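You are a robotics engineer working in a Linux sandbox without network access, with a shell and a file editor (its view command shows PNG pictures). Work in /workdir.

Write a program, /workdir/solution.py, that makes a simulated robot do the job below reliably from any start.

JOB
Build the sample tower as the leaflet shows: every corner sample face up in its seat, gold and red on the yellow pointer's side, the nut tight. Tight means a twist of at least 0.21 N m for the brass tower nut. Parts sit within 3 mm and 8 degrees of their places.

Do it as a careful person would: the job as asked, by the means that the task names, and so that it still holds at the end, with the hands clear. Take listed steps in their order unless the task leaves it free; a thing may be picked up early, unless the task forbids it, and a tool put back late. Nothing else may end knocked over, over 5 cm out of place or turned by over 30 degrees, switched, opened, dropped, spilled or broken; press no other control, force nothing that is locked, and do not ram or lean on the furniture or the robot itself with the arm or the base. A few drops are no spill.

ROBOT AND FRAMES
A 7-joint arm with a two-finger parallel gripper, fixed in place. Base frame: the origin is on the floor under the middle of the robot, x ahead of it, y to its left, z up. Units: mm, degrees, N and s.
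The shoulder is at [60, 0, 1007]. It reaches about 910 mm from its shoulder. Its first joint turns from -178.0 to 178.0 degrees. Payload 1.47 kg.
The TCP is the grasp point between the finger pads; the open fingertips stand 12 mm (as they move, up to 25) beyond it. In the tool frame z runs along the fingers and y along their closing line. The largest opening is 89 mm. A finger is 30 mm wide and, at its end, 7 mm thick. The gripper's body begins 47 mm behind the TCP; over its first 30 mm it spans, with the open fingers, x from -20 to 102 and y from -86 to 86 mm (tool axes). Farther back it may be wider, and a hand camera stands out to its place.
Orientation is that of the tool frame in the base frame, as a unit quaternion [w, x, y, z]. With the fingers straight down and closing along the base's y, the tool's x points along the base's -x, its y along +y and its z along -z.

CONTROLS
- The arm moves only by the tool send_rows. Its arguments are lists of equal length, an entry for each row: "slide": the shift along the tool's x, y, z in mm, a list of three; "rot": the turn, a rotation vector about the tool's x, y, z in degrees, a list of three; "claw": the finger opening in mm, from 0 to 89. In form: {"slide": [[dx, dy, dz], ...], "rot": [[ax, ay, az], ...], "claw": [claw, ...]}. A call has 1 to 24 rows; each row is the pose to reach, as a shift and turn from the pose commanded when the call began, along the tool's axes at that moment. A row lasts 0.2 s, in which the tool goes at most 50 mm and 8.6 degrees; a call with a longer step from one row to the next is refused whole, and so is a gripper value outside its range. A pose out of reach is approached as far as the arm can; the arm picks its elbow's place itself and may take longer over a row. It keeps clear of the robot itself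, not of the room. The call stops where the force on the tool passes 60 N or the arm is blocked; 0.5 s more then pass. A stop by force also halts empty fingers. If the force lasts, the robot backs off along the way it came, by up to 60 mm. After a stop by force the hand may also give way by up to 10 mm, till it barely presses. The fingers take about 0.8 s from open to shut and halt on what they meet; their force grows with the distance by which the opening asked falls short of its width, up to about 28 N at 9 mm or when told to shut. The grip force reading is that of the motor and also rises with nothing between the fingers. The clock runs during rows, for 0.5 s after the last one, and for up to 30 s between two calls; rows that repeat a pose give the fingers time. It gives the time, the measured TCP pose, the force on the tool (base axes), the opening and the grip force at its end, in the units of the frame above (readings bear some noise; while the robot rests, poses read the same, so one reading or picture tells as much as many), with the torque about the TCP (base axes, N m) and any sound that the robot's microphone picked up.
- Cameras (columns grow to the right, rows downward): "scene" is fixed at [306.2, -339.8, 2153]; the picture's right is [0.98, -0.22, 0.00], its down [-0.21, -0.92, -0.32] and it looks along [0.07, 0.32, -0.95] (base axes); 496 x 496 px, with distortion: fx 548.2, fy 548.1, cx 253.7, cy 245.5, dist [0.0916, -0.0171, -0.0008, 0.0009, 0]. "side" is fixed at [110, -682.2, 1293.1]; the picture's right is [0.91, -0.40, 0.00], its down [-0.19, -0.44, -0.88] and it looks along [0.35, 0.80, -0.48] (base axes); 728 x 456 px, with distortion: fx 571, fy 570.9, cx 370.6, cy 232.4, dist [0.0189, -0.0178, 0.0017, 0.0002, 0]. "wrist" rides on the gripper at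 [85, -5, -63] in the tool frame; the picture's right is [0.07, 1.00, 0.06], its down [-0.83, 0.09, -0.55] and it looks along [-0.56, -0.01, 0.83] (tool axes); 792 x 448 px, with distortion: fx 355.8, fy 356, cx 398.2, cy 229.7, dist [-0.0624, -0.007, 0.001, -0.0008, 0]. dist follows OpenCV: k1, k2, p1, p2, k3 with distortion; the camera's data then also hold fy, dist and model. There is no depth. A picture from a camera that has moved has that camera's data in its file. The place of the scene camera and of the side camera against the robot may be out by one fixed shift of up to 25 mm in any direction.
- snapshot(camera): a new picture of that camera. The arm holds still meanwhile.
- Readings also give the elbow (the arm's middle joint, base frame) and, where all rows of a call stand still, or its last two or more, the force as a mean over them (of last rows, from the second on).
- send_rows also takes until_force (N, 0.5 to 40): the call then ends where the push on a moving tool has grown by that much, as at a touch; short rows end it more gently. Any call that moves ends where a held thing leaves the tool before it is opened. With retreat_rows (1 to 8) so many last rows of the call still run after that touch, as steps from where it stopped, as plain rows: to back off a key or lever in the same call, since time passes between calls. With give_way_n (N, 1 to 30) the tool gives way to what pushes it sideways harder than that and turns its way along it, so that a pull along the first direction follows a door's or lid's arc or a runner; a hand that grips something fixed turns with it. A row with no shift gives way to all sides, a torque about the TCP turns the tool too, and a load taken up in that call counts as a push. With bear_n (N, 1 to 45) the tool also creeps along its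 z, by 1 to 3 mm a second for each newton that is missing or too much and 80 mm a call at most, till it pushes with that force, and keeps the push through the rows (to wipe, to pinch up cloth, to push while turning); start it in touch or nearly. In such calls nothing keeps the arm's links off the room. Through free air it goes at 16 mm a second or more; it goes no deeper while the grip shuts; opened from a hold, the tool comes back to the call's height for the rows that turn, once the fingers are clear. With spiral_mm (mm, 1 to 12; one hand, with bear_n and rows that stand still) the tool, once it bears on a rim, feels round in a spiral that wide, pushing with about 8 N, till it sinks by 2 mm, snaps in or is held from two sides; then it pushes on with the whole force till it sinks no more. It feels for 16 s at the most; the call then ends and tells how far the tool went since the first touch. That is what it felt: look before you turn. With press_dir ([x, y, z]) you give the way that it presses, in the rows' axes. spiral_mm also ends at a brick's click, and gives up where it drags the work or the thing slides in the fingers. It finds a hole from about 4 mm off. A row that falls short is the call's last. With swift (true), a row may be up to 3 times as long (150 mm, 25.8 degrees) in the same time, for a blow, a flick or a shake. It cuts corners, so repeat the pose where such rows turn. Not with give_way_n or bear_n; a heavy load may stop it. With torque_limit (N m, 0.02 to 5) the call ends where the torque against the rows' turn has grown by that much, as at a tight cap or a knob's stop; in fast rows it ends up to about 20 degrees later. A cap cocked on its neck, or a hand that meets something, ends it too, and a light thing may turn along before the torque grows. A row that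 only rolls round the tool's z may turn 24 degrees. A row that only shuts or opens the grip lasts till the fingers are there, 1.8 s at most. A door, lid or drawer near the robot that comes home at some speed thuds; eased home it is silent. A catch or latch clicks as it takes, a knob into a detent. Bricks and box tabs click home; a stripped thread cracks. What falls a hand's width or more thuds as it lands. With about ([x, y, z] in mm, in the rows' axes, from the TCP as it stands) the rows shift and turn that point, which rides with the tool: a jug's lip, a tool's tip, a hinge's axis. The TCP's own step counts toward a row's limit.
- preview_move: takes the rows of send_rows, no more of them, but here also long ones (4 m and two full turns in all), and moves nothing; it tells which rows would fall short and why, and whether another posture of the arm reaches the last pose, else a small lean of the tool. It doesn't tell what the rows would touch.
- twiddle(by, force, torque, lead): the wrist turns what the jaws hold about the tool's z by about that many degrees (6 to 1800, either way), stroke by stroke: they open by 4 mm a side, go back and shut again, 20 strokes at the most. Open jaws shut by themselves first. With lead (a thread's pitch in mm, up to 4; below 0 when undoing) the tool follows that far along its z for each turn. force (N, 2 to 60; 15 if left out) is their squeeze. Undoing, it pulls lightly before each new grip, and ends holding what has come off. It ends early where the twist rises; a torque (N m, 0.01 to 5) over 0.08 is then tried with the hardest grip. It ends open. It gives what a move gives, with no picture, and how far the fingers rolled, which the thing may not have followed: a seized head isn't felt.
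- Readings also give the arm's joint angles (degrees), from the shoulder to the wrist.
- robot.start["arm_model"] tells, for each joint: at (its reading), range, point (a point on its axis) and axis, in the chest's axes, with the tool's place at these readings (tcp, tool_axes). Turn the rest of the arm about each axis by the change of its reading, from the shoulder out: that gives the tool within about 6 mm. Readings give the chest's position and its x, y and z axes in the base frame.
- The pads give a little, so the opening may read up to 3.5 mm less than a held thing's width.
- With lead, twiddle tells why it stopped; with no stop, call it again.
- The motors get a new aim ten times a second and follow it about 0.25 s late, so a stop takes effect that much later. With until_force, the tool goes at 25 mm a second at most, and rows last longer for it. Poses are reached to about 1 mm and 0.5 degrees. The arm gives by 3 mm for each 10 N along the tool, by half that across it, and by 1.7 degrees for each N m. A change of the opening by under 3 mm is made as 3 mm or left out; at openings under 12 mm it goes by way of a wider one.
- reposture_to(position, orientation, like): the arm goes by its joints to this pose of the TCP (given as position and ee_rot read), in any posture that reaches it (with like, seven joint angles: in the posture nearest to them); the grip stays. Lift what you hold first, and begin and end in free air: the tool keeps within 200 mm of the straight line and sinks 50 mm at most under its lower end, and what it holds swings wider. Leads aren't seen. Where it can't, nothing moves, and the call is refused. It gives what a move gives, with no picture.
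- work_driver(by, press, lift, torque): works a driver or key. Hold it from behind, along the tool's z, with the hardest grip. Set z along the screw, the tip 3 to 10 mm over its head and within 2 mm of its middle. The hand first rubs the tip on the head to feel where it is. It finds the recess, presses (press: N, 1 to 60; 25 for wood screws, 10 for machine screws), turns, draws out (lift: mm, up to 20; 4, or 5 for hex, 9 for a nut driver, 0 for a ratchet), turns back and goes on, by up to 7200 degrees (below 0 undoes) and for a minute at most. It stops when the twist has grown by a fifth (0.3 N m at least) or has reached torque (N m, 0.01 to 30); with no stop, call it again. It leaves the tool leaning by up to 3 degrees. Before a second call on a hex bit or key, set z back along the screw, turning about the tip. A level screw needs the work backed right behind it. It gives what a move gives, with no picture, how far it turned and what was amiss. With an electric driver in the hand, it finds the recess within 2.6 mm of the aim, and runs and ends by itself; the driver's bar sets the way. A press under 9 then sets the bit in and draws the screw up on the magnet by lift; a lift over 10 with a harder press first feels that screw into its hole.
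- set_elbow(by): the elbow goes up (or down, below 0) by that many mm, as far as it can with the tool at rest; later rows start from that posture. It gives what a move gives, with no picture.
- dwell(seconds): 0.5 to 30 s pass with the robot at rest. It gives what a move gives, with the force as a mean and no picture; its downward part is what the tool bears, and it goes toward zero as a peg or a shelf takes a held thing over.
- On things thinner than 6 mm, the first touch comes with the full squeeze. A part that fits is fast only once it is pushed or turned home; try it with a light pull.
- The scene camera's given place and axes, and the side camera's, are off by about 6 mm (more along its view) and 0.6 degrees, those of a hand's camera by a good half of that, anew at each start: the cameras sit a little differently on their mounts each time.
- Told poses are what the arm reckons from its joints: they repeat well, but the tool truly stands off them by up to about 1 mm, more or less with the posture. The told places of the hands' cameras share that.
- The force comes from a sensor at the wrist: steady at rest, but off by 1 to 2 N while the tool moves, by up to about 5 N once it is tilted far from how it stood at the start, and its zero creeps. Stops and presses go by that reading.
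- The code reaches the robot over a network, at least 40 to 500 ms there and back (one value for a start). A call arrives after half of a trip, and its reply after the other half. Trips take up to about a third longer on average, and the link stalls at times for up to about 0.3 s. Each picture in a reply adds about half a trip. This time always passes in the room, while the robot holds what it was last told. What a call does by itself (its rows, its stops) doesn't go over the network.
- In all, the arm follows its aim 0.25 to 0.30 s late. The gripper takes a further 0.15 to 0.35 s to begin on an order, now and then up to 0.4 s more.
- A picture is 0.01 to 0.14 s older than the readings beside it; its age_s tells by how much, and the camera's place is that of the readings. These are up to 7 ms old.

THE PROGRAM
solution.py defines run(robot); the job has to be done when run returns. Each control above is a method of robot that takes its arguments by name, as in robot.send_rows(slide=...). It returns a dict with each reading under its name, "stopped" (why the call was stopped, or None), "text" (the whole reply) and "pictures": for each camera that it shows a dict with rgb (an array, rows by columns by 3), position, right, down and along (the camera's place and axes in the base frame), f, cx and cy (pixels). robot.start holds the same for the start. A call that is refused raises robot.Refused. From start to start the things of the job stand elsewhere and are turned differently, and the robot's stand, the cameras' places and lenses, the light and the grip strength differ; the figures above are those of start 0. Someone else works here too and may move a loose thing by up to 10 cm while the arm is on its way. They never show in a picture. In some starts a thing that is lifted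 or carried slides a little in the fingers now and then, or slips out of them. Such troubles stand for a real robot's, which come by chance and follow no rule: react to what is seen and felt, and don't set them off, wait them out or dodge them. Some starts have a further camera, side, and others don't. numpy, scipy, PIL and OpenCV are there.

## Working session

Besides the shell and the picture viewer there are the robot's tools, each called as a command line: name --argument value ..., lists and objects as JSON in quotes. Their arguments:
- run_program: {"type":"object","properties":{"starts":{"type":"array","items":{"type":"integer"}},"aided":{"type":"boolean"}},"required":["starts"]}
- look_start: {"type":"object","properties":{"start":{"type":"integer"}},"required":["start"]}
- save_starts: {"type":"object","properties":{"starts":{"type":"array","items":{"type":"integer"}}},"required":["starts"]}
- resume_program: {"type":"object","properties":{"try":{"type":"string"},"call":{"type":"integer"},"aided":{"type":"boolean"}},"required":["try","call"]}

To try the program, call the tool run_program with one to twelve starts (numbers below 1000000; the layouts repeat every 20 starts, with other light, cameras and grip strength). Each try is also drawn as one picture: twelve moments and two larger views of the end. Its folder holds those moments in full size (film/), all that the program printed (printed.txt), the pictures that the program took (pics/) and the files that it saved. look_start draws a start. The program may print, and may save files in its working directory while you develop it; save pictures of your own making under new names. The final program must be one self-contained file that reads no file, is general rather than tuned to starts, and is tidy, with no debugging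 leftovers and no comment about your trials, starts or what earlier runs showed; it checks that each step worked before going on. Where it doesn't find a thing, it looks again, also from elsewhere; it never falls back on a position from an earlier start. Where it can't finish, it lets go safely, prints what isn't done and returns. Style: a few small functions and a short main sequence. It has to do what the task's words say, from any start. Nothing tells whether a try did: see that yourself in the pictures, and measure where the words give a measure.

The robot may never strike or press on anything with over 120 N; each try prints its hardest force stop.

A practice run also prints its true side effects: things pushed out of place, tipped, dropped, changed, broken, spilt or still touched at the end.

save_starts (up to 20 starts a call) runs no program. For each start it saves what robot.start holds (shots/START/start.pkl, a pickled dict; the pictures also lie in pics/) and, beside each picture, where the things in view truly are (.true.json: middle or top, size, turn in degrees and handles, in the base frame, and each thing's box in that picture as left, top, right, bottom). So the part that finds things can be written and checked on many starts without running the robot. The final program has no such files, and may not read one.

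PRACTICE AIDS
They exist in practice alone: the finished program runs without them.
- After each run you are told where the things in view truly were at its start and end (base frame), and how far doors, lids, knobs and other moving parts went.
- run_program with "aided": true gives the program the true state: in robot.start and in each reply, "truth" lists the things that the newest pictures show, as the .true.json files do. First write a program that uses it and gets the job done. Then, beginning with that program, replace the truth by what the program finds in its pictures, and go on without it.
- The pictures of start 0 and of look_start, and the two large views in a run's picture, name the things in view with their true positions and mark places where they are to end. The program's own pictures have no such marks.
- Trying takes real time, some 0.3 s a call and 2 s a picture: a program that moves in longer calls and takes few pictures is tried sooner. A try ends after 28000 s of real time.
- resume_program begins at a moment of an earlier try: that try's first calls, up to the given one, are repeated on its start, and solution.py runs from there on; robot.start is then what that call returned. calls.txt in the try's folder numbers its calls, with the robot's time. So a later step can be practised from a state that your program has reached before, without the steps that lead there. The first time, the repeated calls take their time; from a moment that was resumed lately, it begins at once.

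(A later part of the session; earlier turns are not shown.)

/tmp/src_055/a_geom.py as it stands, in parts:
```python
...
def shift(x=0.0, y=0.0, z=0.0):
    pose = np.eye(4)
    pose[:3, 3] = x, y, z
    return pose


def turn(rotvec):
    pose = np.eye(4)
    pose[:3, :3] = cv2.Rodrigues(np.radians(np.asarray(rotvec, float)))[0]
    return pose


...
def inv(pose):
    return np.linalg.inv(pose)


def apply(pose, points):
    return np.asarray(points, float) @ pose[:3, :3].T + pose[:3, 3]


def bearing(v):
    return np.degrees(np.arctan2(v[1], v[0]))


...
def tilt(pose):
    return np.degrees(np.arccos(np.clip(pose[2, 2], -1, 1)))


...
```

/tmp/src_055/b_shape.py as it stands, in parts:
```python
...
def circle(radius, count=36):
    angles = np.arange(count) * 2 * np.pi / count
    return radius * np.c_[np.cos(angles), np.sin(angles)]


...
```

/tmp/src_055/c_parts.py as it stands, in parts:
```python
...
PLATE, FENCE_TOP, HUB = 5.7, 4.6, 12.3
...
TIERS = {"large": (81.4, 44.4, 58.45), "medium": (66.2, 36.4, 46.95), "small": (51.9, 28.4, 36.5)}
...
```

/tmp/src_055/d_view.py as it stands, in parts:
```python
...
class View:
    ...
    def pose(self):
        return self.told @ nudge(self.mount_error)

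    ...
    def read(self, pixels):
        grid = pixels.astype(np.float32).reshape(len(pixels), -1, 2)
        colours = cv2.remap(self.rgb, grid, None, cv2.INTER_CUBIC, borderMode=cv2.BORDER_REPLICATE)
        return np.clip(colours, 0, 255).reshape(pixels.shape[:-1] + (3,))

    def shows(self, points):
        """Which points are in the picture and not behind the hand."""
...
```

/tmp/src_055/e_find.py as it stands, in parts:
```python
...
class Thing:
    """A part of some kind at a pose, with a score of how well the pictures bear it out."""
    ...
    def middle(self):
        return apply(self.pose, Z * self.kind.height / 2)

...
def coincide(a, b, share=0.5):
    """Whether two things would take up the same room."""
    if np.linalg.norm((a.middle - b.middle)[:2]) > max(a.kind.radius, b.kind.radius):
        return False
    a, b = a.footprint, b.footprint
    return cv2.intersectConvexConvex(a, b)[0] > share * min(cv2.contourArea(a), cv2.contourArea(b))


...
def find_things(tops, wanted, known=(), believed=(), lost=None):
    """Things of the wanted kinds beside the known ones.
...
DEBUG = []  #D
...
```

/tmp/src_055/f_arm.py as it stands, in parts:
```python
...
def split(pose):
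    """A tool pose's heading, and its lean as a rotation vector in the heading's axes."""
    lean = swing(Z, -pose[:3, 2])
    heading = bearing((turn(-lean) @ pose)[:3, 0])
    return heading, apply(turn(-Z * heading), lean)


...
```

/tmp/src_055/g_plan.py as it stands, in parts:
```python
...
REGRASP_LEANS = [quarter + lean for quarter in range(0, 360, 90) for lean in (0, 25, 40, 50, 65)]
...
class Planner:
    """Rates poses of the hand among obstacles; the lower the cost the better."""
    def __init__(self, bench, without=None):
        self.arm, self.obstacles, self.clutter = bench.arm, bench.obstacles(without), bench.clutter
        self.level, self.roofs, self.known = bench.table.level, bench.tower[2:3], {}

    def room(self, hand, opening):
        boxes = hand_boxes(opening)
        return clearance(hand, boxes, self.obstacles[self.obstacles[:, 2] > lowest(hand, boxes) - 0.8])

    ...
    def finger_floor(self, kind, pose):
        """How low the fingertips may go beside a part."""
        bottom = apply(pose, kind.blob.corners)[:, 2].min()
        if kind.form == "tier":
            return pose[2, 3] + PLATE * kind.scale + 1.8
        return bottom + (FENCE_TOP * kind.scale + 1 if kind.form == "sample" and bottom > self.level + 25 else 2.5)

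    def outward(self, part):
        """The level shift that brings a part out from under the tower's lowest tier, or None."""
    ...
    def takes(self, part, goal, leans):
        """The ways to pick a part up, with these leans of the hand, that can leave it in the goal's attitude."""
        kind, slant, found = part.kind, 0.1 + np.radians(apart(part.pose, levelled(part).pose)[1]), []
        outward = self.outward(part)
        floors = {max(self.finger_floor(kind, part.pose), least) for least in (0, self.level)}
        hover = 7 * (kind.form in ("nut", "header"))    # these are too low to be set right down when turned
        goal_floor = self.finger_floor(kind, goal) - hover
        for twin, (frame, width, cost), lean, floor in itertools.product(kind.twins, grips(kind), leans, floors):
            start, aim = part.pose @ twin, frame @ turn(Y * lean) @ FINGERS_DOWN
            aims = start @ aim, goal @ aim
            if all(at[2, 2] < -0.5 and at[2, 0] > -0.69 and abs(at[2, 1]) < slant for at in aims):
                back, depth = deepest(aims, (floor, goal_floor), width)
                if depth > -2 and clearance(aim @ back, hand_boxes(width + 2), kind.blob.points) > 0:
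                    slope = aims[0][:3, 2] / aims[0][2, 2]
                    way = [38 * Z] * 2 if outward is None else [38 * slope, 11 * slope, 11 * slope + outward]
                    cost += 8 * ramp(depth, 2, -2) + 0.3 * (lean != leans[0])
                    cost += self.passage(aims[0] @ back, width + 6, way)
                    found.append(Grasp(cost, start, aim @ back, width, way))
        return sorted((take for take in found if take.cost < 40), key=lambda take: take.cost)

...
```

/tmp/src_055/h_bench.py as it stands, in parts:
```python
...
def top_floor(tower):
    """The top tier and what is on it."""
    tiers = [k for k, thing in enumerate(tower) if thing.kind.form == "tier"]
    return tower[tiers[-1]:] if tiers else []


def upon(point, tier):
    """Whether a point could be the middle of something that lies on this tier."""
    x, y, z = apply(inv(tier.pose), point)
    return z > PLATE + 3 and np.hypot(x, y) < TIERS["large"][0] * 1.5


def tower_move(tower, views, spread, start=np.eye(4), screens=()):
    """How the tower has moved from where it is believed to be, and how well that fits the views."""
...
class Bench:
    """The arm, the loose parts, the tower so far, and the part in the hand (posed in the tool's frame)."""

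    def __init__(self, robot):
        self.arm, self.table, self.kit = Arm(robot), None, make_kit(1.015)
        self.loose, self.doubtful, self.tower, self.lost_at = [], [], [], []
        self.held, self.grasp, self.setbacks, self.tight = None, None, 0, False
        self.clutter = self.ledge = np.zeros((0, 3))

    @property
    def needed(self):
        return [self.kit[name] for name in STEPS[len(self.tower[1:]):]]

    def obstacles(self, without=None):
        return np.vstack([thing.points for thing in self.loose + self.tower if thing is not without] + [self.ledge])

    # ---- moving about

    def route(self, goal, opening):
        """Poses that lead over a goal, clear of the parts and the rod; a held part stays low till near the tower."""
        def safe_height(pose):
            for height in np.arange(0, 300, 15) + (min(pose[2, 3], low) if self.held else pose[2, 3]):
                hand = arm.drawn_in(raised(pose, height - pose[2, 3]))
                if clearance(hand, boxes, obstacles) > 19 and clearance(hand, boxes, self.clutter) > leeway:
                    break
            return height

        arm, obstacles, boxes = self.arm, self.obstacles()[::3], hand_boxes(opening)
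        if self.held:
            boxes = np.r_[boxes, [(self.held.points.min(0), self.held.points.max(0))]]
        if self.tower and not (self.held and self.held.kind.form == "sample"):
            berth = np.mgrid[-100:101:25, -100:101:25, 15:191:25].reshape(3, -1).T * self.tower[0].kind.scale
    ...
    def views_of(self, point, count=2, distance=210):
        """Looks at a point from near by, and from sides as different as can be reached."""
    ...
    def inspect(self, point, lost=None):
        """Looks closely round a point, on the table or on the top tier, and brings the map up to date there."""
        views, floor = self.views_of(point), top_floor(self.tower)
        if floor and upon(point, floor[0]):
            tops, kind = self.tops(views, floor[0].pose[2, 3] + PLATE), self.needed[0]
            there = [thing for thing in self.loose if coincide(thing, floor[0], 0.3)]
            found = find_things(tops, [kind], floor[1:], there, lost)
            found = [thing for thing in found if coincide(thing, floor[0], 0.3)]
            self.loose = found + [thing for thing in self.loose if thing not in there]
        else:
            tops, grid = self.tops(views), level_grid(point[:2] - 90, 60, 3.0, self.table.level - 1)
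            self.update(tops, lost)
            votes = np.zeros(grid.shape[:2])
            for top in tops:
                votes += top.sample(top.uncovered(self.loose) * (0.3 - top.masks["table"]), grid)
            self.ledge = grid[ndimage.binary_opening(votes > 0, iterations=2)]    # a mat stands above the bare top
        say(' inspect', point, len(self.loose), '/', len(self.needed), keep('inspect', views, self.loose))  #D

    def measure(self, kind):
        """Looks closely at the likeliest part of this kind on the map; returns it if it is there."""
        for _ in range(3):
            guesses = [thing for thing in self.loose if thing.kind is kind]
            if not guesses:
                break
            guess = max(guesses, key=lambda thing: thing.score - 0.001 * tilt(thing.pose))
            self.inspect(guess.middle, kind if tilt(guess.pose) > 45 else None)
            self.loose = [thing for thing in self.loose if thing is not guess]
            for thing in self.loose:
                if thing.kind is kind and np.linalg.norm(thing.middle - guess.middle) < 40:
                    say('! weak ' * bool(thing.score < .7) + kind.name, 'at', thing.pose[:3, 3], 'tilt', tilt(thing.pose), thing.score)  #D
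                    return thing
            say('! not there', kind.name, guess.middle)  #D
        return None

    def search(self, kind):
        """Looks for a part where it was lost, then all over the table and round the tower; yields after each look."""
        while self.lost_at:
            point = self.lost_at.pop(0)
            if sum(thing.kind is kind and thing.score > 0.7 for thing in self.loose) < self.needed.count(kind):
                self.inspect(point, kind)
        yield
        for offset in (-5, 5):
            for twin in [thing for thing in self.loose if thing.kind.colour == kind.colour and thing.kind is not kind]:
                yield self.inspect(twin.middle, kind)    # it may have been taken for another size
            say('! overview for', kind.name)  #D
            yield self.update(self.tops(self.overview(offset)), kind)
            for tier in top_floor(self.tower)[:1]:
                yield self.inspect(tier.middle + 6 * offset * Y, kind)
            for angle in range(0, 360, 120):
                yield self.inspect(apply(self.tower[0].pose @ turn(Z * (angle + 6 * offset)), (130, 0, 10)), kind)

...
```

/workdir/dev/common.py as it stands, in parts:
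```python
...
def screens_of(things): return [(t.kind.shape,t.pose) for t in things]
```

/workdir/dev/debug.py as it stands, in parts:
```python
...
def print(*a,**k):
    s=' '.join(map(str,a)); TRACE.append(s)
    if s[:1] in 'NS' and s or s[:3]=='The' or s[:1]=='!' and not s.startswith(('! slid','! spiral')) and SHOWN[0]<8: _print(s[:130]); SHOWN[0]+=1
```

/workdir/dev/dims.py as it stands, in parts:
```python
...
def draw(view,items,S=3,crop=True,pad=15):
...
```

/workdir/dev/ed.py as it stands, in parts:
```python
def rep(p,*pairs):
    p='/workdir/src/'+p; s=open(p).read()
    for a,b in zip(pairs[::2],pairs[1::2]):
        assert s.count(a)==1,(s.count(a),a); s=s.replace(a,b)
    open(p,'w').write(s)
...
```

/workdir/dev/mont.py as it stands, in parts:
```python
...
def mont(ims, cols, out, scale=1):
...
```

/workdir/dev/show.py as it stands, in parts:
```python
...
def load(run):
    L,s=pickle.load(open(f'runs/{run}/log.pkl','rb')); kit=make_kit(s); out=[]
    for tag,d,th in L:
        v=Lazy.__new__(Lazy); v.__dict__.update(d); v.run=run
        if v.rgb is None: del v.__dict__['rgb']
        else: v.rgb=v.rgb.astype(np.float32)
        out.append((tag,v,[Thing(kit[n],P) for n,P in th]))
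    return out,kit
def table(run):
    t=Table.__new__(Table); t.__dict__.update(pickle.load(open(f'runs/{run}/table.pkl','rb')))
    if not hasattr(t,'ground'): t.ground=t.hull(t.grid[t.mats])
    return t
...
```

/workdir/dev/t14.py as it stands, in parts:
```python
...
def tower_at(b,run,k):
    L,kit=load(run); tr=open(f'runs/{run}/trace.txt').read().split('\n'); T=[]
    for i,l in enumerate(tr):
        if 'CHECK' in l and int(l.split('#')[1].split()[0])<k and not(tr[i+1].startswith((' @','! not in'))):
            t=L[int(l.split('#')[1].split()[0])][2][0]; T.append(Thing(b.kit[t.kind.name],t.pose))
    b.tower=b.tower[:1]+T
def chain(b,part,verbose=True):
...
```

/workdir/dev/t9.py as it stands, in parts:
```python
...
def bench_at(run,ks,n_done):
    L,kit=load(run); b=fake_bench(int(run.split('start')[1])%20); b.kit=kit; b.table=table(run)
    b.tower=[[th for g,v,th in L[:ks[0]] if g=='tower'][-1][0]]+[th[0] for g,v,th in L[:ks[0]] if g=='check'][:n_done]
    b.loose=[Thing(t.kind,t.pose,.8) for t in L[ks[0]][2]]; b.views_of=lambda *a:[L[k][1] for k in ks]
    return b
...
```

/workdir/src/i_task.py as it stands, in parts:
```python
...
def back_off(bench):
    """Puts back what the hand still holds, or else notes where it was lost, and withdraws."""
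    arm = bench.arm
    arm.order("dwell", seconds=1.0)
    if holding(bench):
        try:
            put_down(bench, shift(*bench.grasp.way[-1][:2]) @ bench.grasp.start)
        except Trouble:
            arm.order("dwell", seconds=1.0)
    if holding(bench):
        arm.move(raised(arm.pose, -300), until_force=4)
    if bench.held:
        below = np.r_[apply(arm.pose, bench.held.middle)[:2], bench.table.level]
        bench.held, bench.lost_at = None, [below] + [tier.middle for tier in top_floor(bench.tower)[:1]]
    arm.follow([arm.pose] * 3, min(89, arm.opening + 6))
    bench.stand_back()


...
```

```bash
cd /workdir && grep -n '' runs/055_start1113/trace.txt | sed -n '/@4[2-9][0-9]$/,$p' | cut -c1-180 | head -50; sed -n 120,145p runs/055_start1101/trace.txt | cut -c1-180; python3 dev/show.py 055_start1101 191 192 218
```

```text
219:  lower False [ 0.1  0.2  9.3 -0.4 -0.2 -0. ] [-0.5  0.9 -0.1] @420
220:  inhand [-0.2  0.   1.8 -0.2  2.   0.1] 0.90 56.40 #147 @421
221:  tier [-0.5 -0.5  0.2  0.3  0.1  0.3] 0.86 #148 @421
222:  lower False [ 0.4 -0.6 -0.4  0.   0.2  0.2] [-0.2  0.8  0.1] @422
223:  tower [-0.3  0.2 -0.2  0.   0.  -0.8] 0.83 0.77 #150 @431
224:  tier on foot [ 0.1 -0.4 88.3 -0.5 -0.1 89.7] colour 0.78 0.45 @431
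225:  CHECK [-0.5 -0.3  0.6 -0.8  0.2  0.8] 0.73 0.50 #151 @431
226: inspect [186.2 603.3 751.1] 8 / 8 #153 @436
227:sleeve at [186.5 602.8 740. ] tilt 0.00 0.94 @436
228:  plan 0.17 25.23 inf @436
229:  pre [-0.1  0.8  0.1  0.   0.   0. ] 0.93 room 30.00 #154 @439
230:  down None [ 0.4  0.3  0.3 -0.3  0.  -0.1] [ 68.  41.  23. 101. -70.  50. -61.] @440
231:  route [  0   0  15  15  15  15  15  15 180 180 180 180 180 180] 0.00 5 @442
232:Trouble with the sleeve: the arm did not get where it should (stopped in row 11: the held thing left the tool; the commanded pose is now the measured one)
233:! 1004.20 sleeve : the arm did not get where it should (stopped in row 11: the held thing [389. 429. 914.] 0.00 @443
234:  tower [-0.1 -0.3 -0.1  0.   0.   0.2] 0.69 0.72 #156 @451
235:  CHECK [-4.2  2.1 -0.9 -0.4 -1.2 -0.1] 0.36 0.68 #157 @451
236: @451
237: inspect [394.8 427.8 740.3] 8 / 8 #159 @456
238: inspect [515.6 328.9 752.7] 8 / 8 #161 @462
239:! not there sleeve [515.6 328.9 752.7] @462
240: inspect [245.2 245.5 756.5] 8 / 8 #163 @466
241:! not there sleeve [245.2 245.5 756.5] @466
242:! overview for sleeve @466
243: inspect [208.  331.5 752.2] 8 / 8 #165 @491
244:! not there sleeve [208.  331.5 752.2] @491
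245: inspect [478.3 219.9 830.4] 7 / 8 #167 @498
246: inspect [352.5 282.  740.4] 7 / 8 #169 @505
247: inspect [513.3 124.3 740.4] 7 / 8 #171 @514
248: inspect [569.5 342.3 740.4] 7 / 8 #173 @520
249:! overview for sleeve @520
250: inspect [219.2 274.1 750.8] 8 / 8 #175 @541
251:! not there sleeve [219.2 274.1 750.8] @541
252: inspect [478.3 279.9 830.4] 7 / 8 #177 @547
253: inspect [387.4 156.7 740.4] 8 / 8 #179 @553
254: inspect [286.4  91.2 754.9] 8 / 8 #181 @560
255:! not there sleeve [286.4  91.2 754.9] @560
256: inspect [604.3 217.1 740.4] 7 / 8 #183 @569
257: inspect [443.6 374.8 740.4] 8 / 8 #185 @575
258: inspect [243.  248.4 754.5] 8 / 8 #187 @581
259:! not there sleeve [243.  248.4 754.5] @581
260: inspect [189.6 369.8 752.4] 8 / 8 #189 @586
261:! not there sleeve [189.6 369.8 752.4] @586
262:Trouble with the sleeve: the sleeve was not found
263:! 1370.20 sleeve : the sleeve was not found [209. 381. 865.] 88.80 @586
264:  tower [ 0.4 -0.6 -0.   0.   0.   0. ] 0.68 0.77 #191 @597
265:  CHECK [-0.5 -0.2 -2.4 -0.6 -0.2  0. ] 0.33 0.68 #192 @597
266: @597
267: inspect [477.6 250.5 850.3] 7 / 8 #194 @602
268:! overview for sleeve @602
! tower aside [130.   0.   0.] 9.00 10 @295
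  carry [130.6  -0.2   0.5] [-3.2 -1.5  0.3] [0.  0.1 0. ] 10.00 @301
  tower [-1.   0.9  0.1  0.   0.  -0.8] 0.80 0.85 #101 @309
 inspect [384.5 246.3 752.1] 14 / 14 #103 @315
sleeve at [372.9 245.  751.3] tilt 90.00 0.88 @315
  plan inf None 2.16 @315
! regrasp sleeve 90.00 90.00 [210.  474.  760.8] [ 0.  0. 38.] @315
  pre [-0.1 -0.2  0.  -0.  -0.   0. ] 0.91 room 30.00 #104 @318
  down None [ 0.5  0.2 -0.1 -0.1  0.2  0.2] [ 37.  10.   0. 142.   0.  28. -59.] @319
  route [ 0 15 15 15 15 15 15 15  2] 0.00 5 @321
Trouble with the sleeve: the arm did not get where it should (stopped in row 9: the held thing left the tool; the commanded pose is now the measured one)
! 746.50 sleeve : the arm did not get where it should (stopped in row 9: the held thing  [233. 466. 818.] 0.00 @322
  tower [ 0.2 -0.2 -0.2  0.   0.   0.1] 0.85 0.83 #106 @330
  CHECK [ 0.2  0.4 -1.2 -0.   0.2 -0. ] 0.56 0.68 #107 @330
 @330
 inspect [232.5 465.7 748. ] 14 / 14 #109 @335
 inspect [216.5 456.4 760.2] 14 / 14 #111 @339
sleeve at [224.  447.4 759.8] tilt 90.00 0.83 @339
  plan 2.07 25.65 inf @339
  pre [-0.2  0.3 -0.2  0.   0.  -0. ] 0.96 room 21.62 #112 @342
  down None [-0.6 -0.3 -0.4  0.2 -0.2  0.2] [ 99.  53. -13.  81. -25.  90. 146.] @343
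  route [  0   0  15  15  30  30  30  30  30  30  30  30  30  30  30  60 150 150 195 195 195 195 195 195] 0.00 5 @345
  inhand [ 0.  -0.3 -0.5  0.  -0.  -0. ] 0.81 24.00 #113 @349
  rod [ 0.3 -0.1  0.3] 0.86 #114 @349
  lower False [-0.7  0.5 -0.9 -0.1  0.5 -0.3] [0.3 0.1 0.4] @350
  lower False [ 1.1 -0.5  0.6 -0.2 -0.4  0.3] [-1.1 -1.   4.4] @351
```

View /workdir/v/a.png

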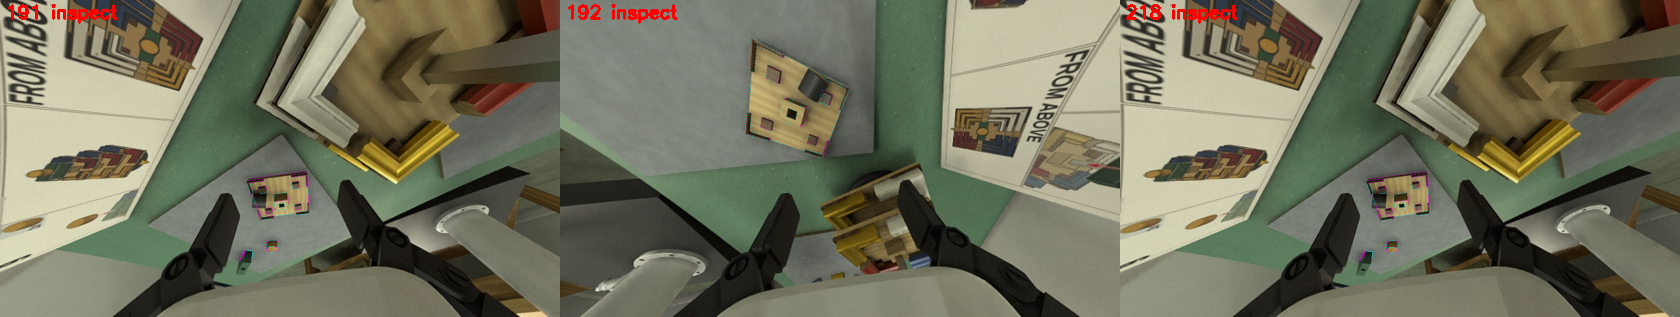

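```bash
cd /workdir && cat > /tmp/e1.py <<'EOF'
import sys; sys.path.insert(0,'dev')
from ed import *
rep('h_bench.py',
'''def upon(point, tier):
    """Whether a point could be the middle of something that lies on this tier."""
    x, y, z = apply(inv(tier.pose), point)
    return z > PLATE + 3 and np.hypot(x, y) < TIERS["large"][0] * 1.5


''','',
'''    def obstacles(self, without=None):''',
'''    @property
    def floors(self):
        """The tiers on which the next part could have fallen, each with what is seated on it."""
        loose = [[thing] for thing in self.loose if thing.kind.form == "tier" != self.needed[0].form]
        return [floor for floor in [top_floor(self.tower)] + loose if floor]

    def floor_under(self, point):
        """The one of those on which a thing with its middle at this point would lie; empty if there is none."""
        for floor in self.floors:
            x, y, z = apply(inv(floor[0].pose), point)
            if z > PLATE + 3 and max(abs(x), abs(y)) < TIERS[floor[0].kind.size][0] + 6:
                return floor
        return []

    def obstacles(self, without=None):''',
'''on the table or on the top tier, and brings the map up to date there."""
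        views, floor = self.views_of(point), top_floor(self.tower)
        if floor and upon(point, floor[0]):''',
'''on the table or on a tier, and brings the map up to date there."""
        views, floor = self.views_of(point), self.floor_under(point)
        if floor:''',
'''there = [thing for thing in self.loose if coincide(thing, floor[0], 0.3)]''',
'''there = [thing for thing in self.loose if thing.kind is kind and coincide(thing, floor[0], 0.3)]''',
'''        """Looks closely at the likeliest part of this kind on the map; returns it if it is there."""
        for _ in range(3):''',
'''        """Looks closely at the likeliest part of this kind on the map; returns it if it is there."""
        def rank(thing):    # one that lies on a tier is in the way, and goes first
            return bool(self.floor_under(thing.middle)), thing.score - 0.001 * tilt(thing.pose)

        for _ in range(3):''',
'''guess = max(guesses, key=lambda thing: thing.score - 0.001 * tilt(thing.pose))''','''guess = max(guesses, key=rank)''',
'''            for tier in top_floor(self.tower)[:1]:
                yield self.inspect''','''            for tier, *_ in self.floors:
                yield self.inspect''')
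rep('i_task.py','''[below] + [tier.middle for tier in top_floor(bench.tower)[:1]]''','''[below] + [tier.middle for tier, *_ in bench.floors]''')
EOF
python3 /tmp/e1.py; cat dev/t_plan.py | head -40; cat > dev/t42.py <<'EOF'
exec(open('/workdir/dev/t14.py').read().split("\nif __name__")[0])
for run,p in (('055_start1101',(464,382,765)),('055_start1113',(453,436,758))):
    L,kit=load(run); p=np.array(p,float)
    print(run,[(k,g,int(np.linalg.norm(v.pose[:3,3]-p))) for k,(g,v,th) in enumerate(L) if v.shows(p[None]+np.c_[circle(30,8),[0]*8]).all() and np.linalg.norm(v.pose[:3,3]-p)<300])
EOF
python3 dev/t42.py
```

```text
exec(open('dev/common.py').read())
def fake_bench(i):
    r=Fake(i); r.snapshot=lambda camera: r.start
    b=Bench(r); tr,s=truth_of(i); b.kit=make_kit(s); b.scale=s
    b.tower=[Thing(b.kit['foot'],P) for n,P,_ in tr if n=='foot']; b.loose=[Thing(b.kit[n],P,.9) for n,P,_ in tr if n in b.kit and n!='foot']
    return b
if __name__=='__main__':
  for i in range(20):
    b=fake_bench(i); b.look_from=lambda poses:poses; out=[]
    for t in b.tower+b.loose:
        p=t.middle; P=b.views_of(p); rays=[(q@b.arm.mount)[:3,3]-p for q in P]
        ang=np.linalg.norm(swing(*rays)) if len(P)>1 else 0
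        if ang<38 or max(np.linalg.norm(rays,axis=1))>260 or unit(np.array(rays))[:,2].max()>.96: out.append(f'{t.kind.name} r{np.linalg.norm((p-b.arm.shoulder)[:2]):.0f} a{ang:.0f} d{np.linalg.norm(rays,axis=1).round()}')
    print(i,out)
055_start1101 [(0, 'cal', 276), (1, 'cal', 265), (5, 'cal', 297), (25, 'inspect', 178), (26, 'inspect', 207), (35, 'inspect', 222), (36, 'inspect', 230), (46, 'inspect', 244), (47, 'pre', 226), (55, 'inspect', 215), (61, 'inhand', 207), (62, 'tier', 207), (99, 'inspect', 258), (102, 'inspect', 204), (103, 'inspect', 239), (160, 'inhand', 291), (161, 'tier', 291), (178, 'inspect', 278), (191, 'inspect', 260), (192, 'inspect', 173), (207, 'inspect', 279), (218, 'inspect', 259), (219, 'inspect', 172), (238, 'inspect', 279), (241, 'inspect', 293)]
055_start1113 [(0, 'cal', 262), (5, 'cal', 246), (28, 'tower', 284), (36, 'tower', 286), (38, 'check', 286), (42, 'inhand', 243), (43, 'tier', 243), (44, 'inhand', 226), (45, 'tier', 226), (46, 'tower', 285), (48, 'check', 285), (57, 'tower', 285), (75, 'tower', 285), (84, 'tower', 285), (86, 'check', 285), (93, 'tower', 284), (103, 'inspect', 264), (109, 'tower', 285), (111, 'check', 285), (115, 'inhand', 296), (116, 'tier', 296), (117, 'inhand', 276), (118, 'tier', 276), (130, 'tower', 286), (139, 'tower', 286), (141, 'check', 286), (149, 'tower', 284), (151, 'check', 284), (158, 'inspect', 167), (159, 'inspect', 212), (160, 'inspect', 174), (161, 'inspect', 226), (169, 'inspect', 283), (173, 'inspect', 217), (184, 'inspect', 170), (185, 'inspect', 241), (200, 'inspect', 284), (204, 'inspect', 218), (215, 'inspect', 171), (216, 'inspect', 241), (225, 'inspect', 282), (237, 'inspect', 216), (239, 'inspect', 276), (246, 'inspect', 171), (247, 'inspect', 234), (251, 'tower', 284), (254, 'inspect',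 279), (257, 'inspect', 282), (264, 'inspect', 217), (275, 'inspect', 248), (277, 'inspect', 171), (278, 'inspect', 234), (282, 'tower', 285), (288, 'inspect', 283), (292, 'inspect', 217), (304, 'inspect', 240), (305, 'inspect', 167), (307, 'tower', 286), (316, 'inspect', 282), (321, 'inspect', 216), (325, 'inspect', 284), (333, 'inspect', 234), (334, 'inspect', 170), (339, 'tower', 285), (341, 'check', 285)]
```

```bash
cd /workdir && cat > dev/t42.py <<'EOF'
exec(open('/workdir/dev/t14.py').read().split("\nif __name__")[0])
ims=[]
for run,p,pairs in (('055_start1101',(464,382,765),((191,192),(102,103),(25,26),(35,36))),('055_start1113',(453,436,758),((158,159),(160,161),(184,185),(173,184)))):
  for ks in pairs:
    b=bench_at(run,ks,0); tower_at(b,run,ks[0])
    while b.needed[0].form!='sleeve': b.tower.pop()
    kind=b.needed[0]; b.loose=[t for t in b.loose if t.kind is not kind]
    tier=[t for t in b.loose if t.kind.name=='small tier'][0]
    t0=time.time(); b.inspect(tier.middle,kind)
    print(run,ks,'%.1fs'%(time.time()-t0),[(t.middle.round(),round(tilt(t.pose)),round(t.score,2)) for t in DEBUG])
    for part in [t for t in b.loose if t.kind is kind]:
        print('   ',part.middle.round(1),p,part.score,apply(inv(tier.pose),part.middle),chain(b,part))
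    ims+=[sq(draw(v,screens_of([t for t in b.loose if t.kind is kind or t is tier]),crop=True),400) for v in b.views_of()]
mont(ims,4,'v/a.png')
EOF
python3 dev/t42.py
```

```text
 inspect [434.63 353.71 759.59] 8 / 8 
055_start1101 (191, 192) 0.7s [(array([465., 383., 766.]), 90, np.float64(0.91))]
    [464.5 382.5 766.4] (464, 382, 765) 0.9123342192128169 [ 38.89 -14.63  18.69] (np.True_, ['re t90 c4 w24 l25 0s', 'go t90 c2 w26 l55 0s'])
 inspect [434.61 354.27 760.03] 13 / 14 
055_start1101 (102, 103) 1.0s [(array([168., 246., 766.]), 0, np.float64(0.53)), (array([198., 124., 759.]), 90, np.float64(0.5)), (array([174., 250., 766.]), 90, np.float64(0.58)), (array([188., 164., 767.]), 90, np.float64(0.53)), (array([524., 233., 766.]), 90, np.float64(0.31)), (array([385., 246., 751.]), 90, np.float64(0.87)), (array([384., 255., 758.]), 90, np.float64(0.64)), (array([464., 383., 766.]), 90, np.float64(0.94))]
    [464.3 383.2 766. ] (464, 382, 765) 0.9377291057478453 [ 38.86 -14.39  17.91] (np.True_, ['re t90 c4 w24 l25 0s', 'go t90 c2 w26 l55 0s'])
 inspect [434.64 354.21 759.77] 18 / 20 
055_start1101 (25, 26) 1.0s [(array([425., 165., 767.]), 0, np.float64(0.42)), (array([437., 163., 769.]), 90, np.float64(0.5)), (array([465., 383., 766.]), 90, np.float64(0.88)), (array([465., 383., 766.]), 90, np.float64(0.87))]
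    [464.6 382.8 765.9] (464, 382, 765) 0.8810911003902228 [ 38.7  -14.74  18.04] (np.True_, ['re t90 c4 w24 l25 0s', 'go t90 c2 w26 l55 0s'])
 inspect [434.53 354.37 760.17] 18 / 20 
055_start1101 (35, 36) 1.1s [(array([168., 263., 764.]), 90, np.float64(0.42)), (array([383., 256., 757.]), 90, np.float64(0.6)), (array([382., 256., 758.]), 90, np.float64(0.62)), (array([464., 383., 766.]), 90, np.float64(0.94))]
    [464.4 383.2 766.1] (464, 382, 765) 0.9392411506323985 [ 38.89 -14.55  17.82] (np.True_, ['re t90 c4 w24 l25 0s', 'go t90 c2 w26 l55 0s'])
 inspect [481.69 427.58 751.85] 8 / 8 
055_start1113 (158, 159) 2.2s [(array([526., 341., 759.]), 0, np.float64(0.38)), (array([514., 348., 758.]), 90, np.float64(0.51)), (array([440., 340., 772.]), 90, np.float64(0.51)), (array([434., 335., 759.]), 90, np.float64(0.5)), (array([483., 347., 754.]), 0, np.float64(0.43)), (array([467., 348., 766.]), 90, np.float64(0.56)), (array([454., 435., 757.]), 90, np.float64(0.88)), (array([454., 435., 757.]), 90, np.float64(0.89))]
    [453.5 435.5 757.2] (453, 436, 758) 0.8867201645126426 [-28.14   8.06  17.04] (np.True_, ['re t90 c8 w25 l40 1s', 'go t0 c0 w25 l35 0s'])
 inspect [481.3  427.96 751.68] 8 / 8 
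055_start1113 (160, 161) 0.9s [(array([249., 251., 761.]), 0, np.float64(0.8)), (array([250., 261., 759.]), 90, np.float64(0.78)), (array([554., 262., 758.]), 0, np.float64(0.41)), (array([562., 263., 757.]), 90, np.float64(0.44)), (array([513., 355., 763.]), 0, np.float64(0.33)), (array([458., 338., 761.]), 90, np.float64(0.39)), (array([491., 349., 764.]), 0, np.float64(0.39)), (array([428., 328., 760.]), 90, np.float64(0.35)), (array([495., 348., 760.]), 90, np.float64(0.41)), (array([453., 436., 757.]), 90, np.float64(0.83)), (array([453., 436., 757.]), 90, np.float64(0.83))]
    [453.  435.6 757.3] (453, 436, 758) 0.8259640517371467 [-28.23   7.78  17.28] (np.True_, ['re t90 c7 w25 l40 1s', 'go t0 c0 w25 l35 0s'])
 inspect [481.64 427.94 751.71] 8 / 8 
055_start1113 (184, 185) 2.2s [(array([247., 254., 760.]), 0, np.float64(0.69)), (array([234., 315., 757.]), 90, np.float64(0.54)), (array([251., 268., 761.]), 90, np.float64(0.65)), (array([562., 251., 770.]), 90, np.float64(0.45)), (array([563., 256., 757.]), 90, np.float64(0.44)), (array([508., 346., 768.]), 0, np.float64(0.4)), (array([510., 350., 759.]), 90, np.float64(0.49)), (array([475., 339., 757.]), 0, np.float64(0.43)), (array([472., 338., 758.]), 90, np.float64(0.5)), (array([435., 330., 753.]), 0, np.float64(0.44)), (array([434., 328., 758.]), 90, np.float64(0.5)), (array([453., 436., 757.]), 90, np.float64(0.84)), (array([453., 436., 758.]), 90, np.float64(0.85))]
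    [453.4 435.7 757.9] (453, 436, 758) 0.8472248075037202 [-28.21   7.85  17.9 ] (np.True_, ['re t90 c7 w25 l40 1s', 'go t0 c0 w25 l35 0s'])
 inspect [481.12 427.9  751.63] 8 / 8 
055_start1113 (173, 184) 2.0s [(array([400., 235., 758.]), 0, np.float64(0.39)), (array([400., 243., 761.]), 90, np.float64(0.36)), (array([427., 335., 765.]), 0, np.float64(0.43)), (array([426., 335., 755.]), 90, np.float64(0.43)), (array([465., 344., 751.]), 90, np.float64(0.5)), (array([459., 342., 751.]), 90, np.float64(0.49)), (array([717., 415., 758.]), 0, np.float64(0.58)), (array([720., 419., 760.]), 90, np.float64(0.62)), (array([453., 436., 757.]), 90, np.float64(0.89)), (array([453., 436., 757.]), 90, np.float64(0.87))]
    [453.1 435.6 757.2] (453, 436, 758) 0.8936843020112333 [-27.97   7.82  17.29] (np.True_, ['re t90 c7 w25 l40 1s', 'go t0 c0 w25 l35 0s'])
```

View /workdir/v/a.png

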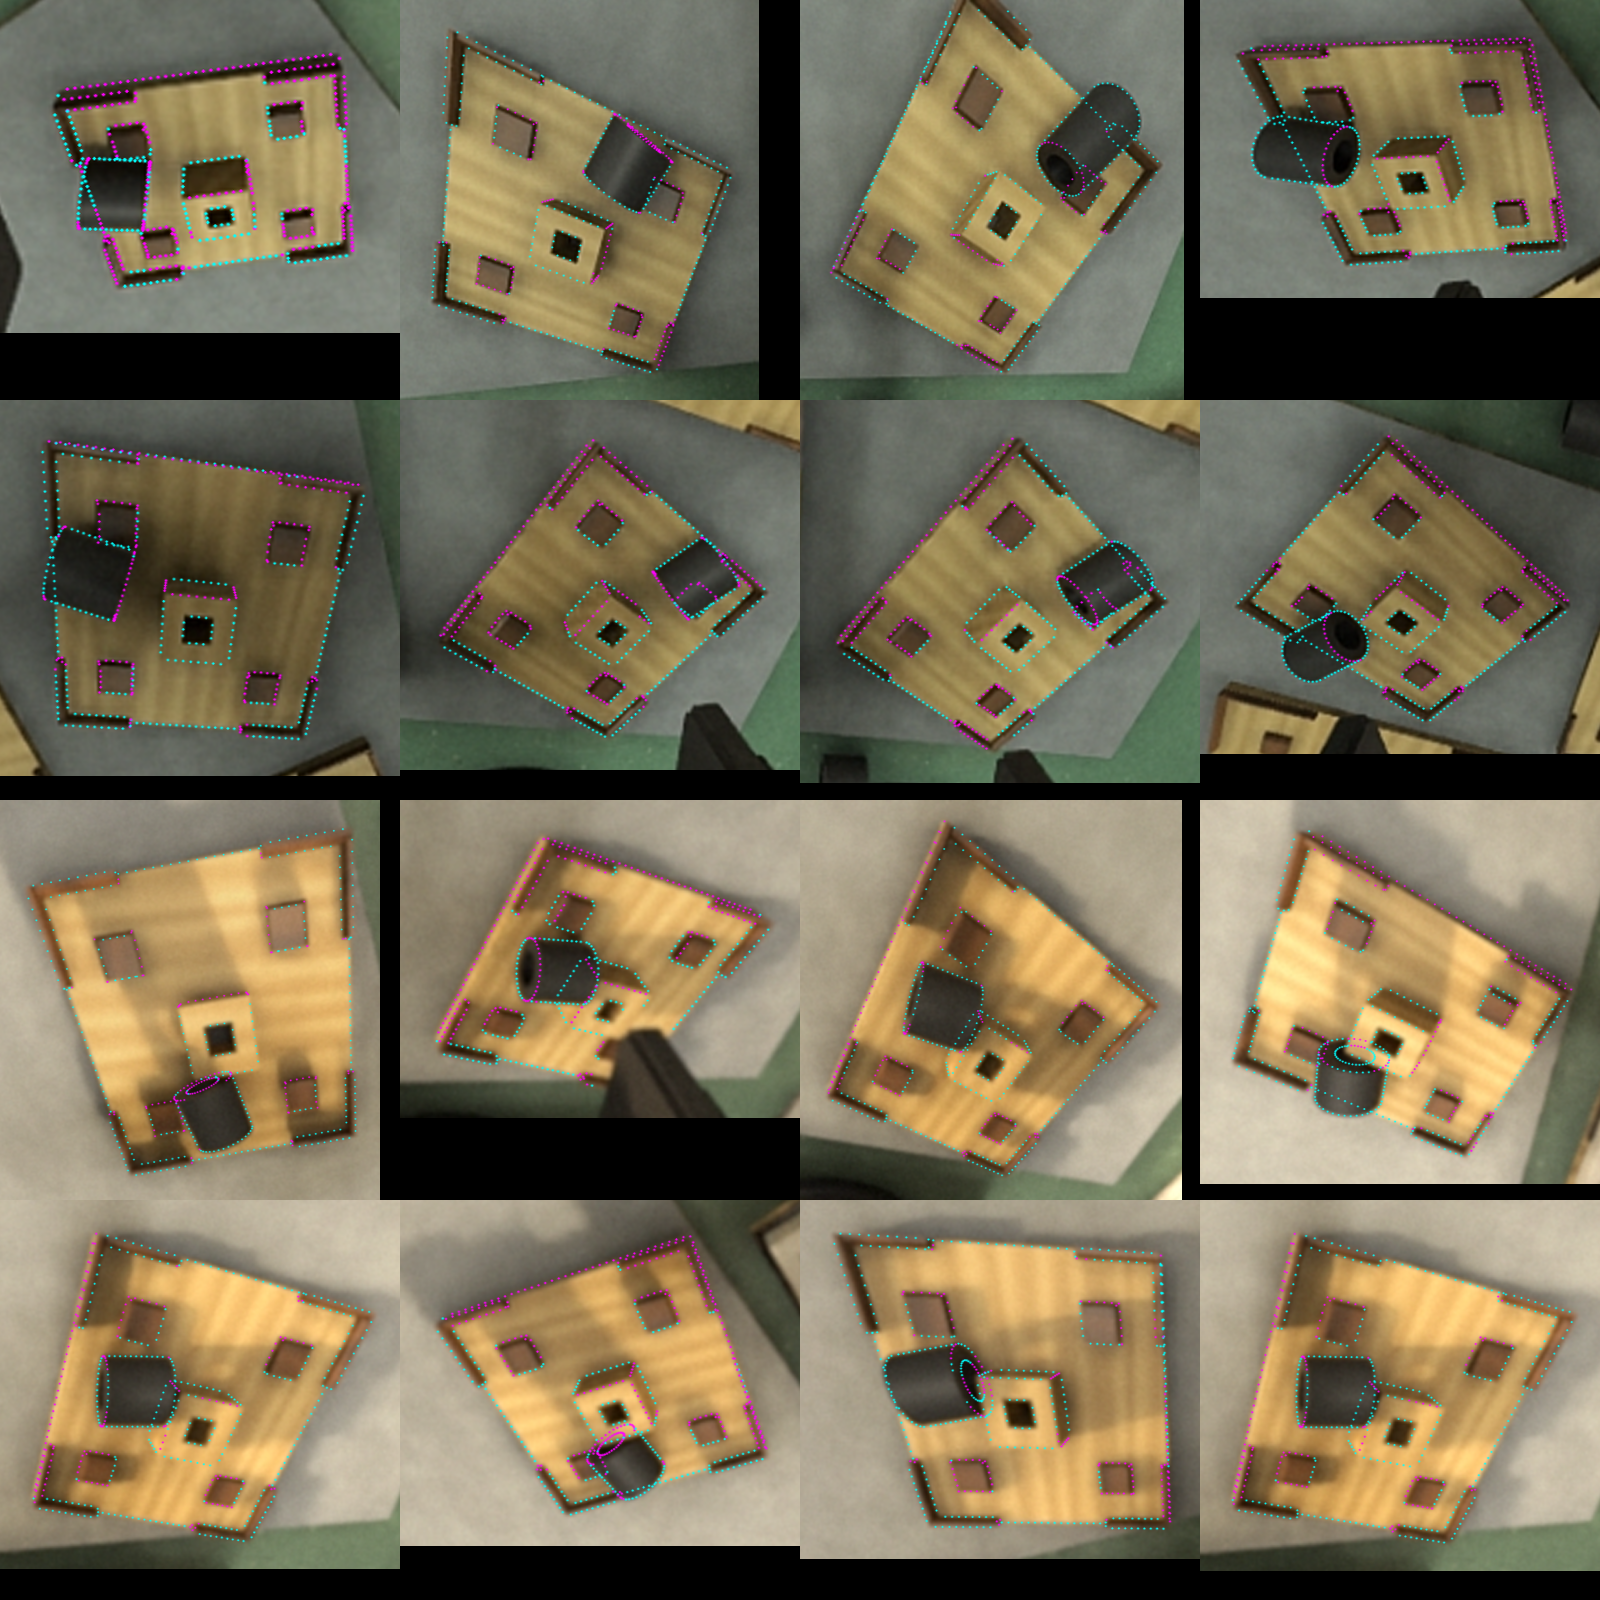

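```bash
cd /workdir && cat > /tmp/e2.py <<'EOF'
import sys; sys.path.insert(0,'dev')
from ed import *
rep('h_bench.py',
'''            found = find_things(tops, [kind], floor[1:], there, lost)
            found = [thing for thing in found if coincide(thing, floor[0], 0.3)]
            self.loose = found + [thing for thing in self.loose if thing not in there]
''','''            found = find_things(tops, [kind] * 4, floor[1:], there, lost)    # its likes may be in view beside the tier
            found = sorted((thing for thing in found if coincide(thing, floor[0], 0.3)), key=lambda thing: thing.score)
            self.loose = found[-1:] + [thing for thing in self.loose if thing not in there]
''')
EOF
python3 /tmp/e2.py; cat > dev/t43.py <<'EOF'
exec(open('/workdir/dev/t14.py').read().split("\nif __name__")[0])
from multiprocessing import Pool
def job(a):
    run,seed=a; rng=np.random.default_rng(seed); L,kit=load(run)
    k=[i for i,(g,_,_) in enumerate(L) if g=='inspect'][0]
    b=bench_at(run,(k,k+1),0); kind=b.kit['sleeve']; b.loose=[t for t in b.loose if t.kind is not kind]
    tier=[t for t in b.loose if t.kind.form=='tier'][seed%3]; s=kind.scale; half=TIERS[tier.kind.size][0]*s
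    P=tier.points; P=P[P[:,2]>tier.pose[2,3]+PLATE*s+1]
    while True:
        x,y=rng.uniform(-half+3,half-3,2); pose=tier.pose@shift(x,y,PLATE*s)@turn(Z*rng.uniform(0,360))@kind.rests[int(rng.random()<.8)][0]
        q=apply(inv(pose),P); d=np.maximum(np.hypot(q[:,0],q[:,1])-12.3*s,np.abs(q[:,2]-kind.height/2)-kind.height/2).min()
        if 0<d<(1.5 if tilt(pose)>45 else 20) and max(abs(x),abs(y))>20: break
    ok,out=chain(b,Thing(kind,pose,.9))
    return run,tier.kind.size,int(x),int(y),bool(ok),out
runs=[r.split('/')[1] for r in sorted(glob.glob('runs/055_start*'))]
with Pool(os.cpu_count()) as p: R=p.map(job,[(r,100*i+j) for i,r in enumerate(runs) for j in range(6)])
print(sum(r[4] for r in R),len(R))
for r in R:
    if not r[4] or float(r[5][0].split()[2][1:])>11: print(r)
EOF
time python3 dev/t43.py
```

```text
Traceback (most recent call last):
  File "/workdir/dev/t43.py", line 16, in <module>
    with Pool(os.cpu_count()) as p: R=p.map(job,[(r,100*i+j) for i,r in enumerate(runs) for j in range(6)])
              ^^
NameError: name 'os' is not defined. Did you forget to import 'os'?

real	0m0.458s
user	0m0.637s
sys	0m0.024s
```

```bash
cd /workdir && nproc; sed -i 's/os.cpu_count()/4/' dev/t43.py; time timeout 550 python3 dev/t43.py
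```

```text
2
69 72
('055_start1102', 'small', 34, 9, True, ['re t90 c12 w24 l25 1s', 'go t90 c2 w26 l55 0s'])
('055_start1102', 'small', -29, -9, False, ['re t90 c51 w24 l50 3s'])
('055_start1103', 'large', 28, 3, False, ['re t90 cinf 0s'])
('055_start1105', 'small', -8, -30, True, ['re t90 c39 w23 l25 1s', 'go t90 c2 w24 l55 0s'])
('055_start1108', 'small', -6, -25, True, ['re t0 c20 w26 l25 3s', 'go t0 c0 w26 l35 1s'])
('055_start1117', 'large', 24, 75, False, ['re t90 cinf 0s'])
real	0m23.214s
user	0m44.366s
sys	0m0.204s
```

```bash
cd /workdir && cat > /tmp/e3.py <<'EOF'
import sys; sys.path.insert(0,'dev')
from ed import *
rep('g_plan.py',
'''        self.level, self.roofs, self.known = bench.table.level, bench.tower[2:3], {}
''','''        self.level, self.roofs, self.known = bench.table.level, bench.tower[2:3], {}
        self.floor_under = bench.floor_under
''',
'''        outward = self.outward(part)
        floors = {max(self.finger_floor(kind, part.pose), least) for least in (0, self.level)}
''','''        outward, ground = self.outward(part), self.level
        for tier in self.floor_under(part.middle)[:1]:
            ground = tier.pose[2, 3] + (PLATE + FENCE_TOP) * kind.scale + 1.5
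        floors = {max(self.finger_floor(kind, part.pose), least) for least in (0, ground)}
''')
EOF
python3 /tmp/e3.py; time timeout 550 python3 dev/t43.py; cat >> dev/t43.py <<'EOF'
for i,r in enumerate(R):
    if not r[4]:
        def chain(b,part):
            pl=Planner(b,part); print(r[0],part.middle.round(),np.linalg.norm((part.middle-b.arm.shoulder)[:2]).round(),'tower',np.linalg.norm((part.middle-b.tower[0].middle)[:2]).round(),bearing(part.pose[:2,2])-bearing((part.middle-b.arm.shoulder)[:2]))
            for rest in part.kind.rests: print('   ',[(round(t.cost),round(t.width),round(180-tilt(t.start@t.hold)),round(pl.room(t.start@t.hold,t.width+6),1)) for t in pl.takes(part,rest[0],REGRASP_LEANS)[:5]])
            return 0,0
        job((r[0],100*(i//6)+i%6))
EOF
python3 dev/t43.py | tail -12
```

```text
70 72
('055_start1102', 'small', -29, -9, True, ['re t90 c18 w24 l50 3s', 're t90 c5 w26 l40 4s', 'go t0 c0 w26 l35 1s'])
('055_start1103', 'large', 28, 3, False, ['re t90 cinf 1s'])
('055_start1105', 'small', -8, -30, True, ['re t90 c13 w23 l25 2s', 'go t90 c2 w24 l55 0s'])
('055_start1117', 'large', 24, 75, False, ['re t90 cinf 0s'])
70 72
('055_start1102', 'small', -29, -9, True, ['re t90 c18 w24 l50 3s', 're t90 c5 w26 l40 3s', 'go t0 c0 w26 l35 1s'])
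('055_start1103', 'large', 28, 3, False, ['re t90 cinf 1s'])
('055_start1105', 'small', -8, -30, True, ['re t90 c13 w23 l25 1s', 'go t90 c2 w24 l55 0s'])
('055_start1117', 'large', 24, 75, False, ['re t90 cinf 0s'])
055_start1103 [725. 421. 772.] 787.0 tower 408.0 69.53712070245798
    []
    []
055_start1117 [712. 542. 773.] 848.0 tower 464.0 -45.44346301683274
    []
    []
real	0m28.600s
user	0m54.882s
sys	0m0.179s
```

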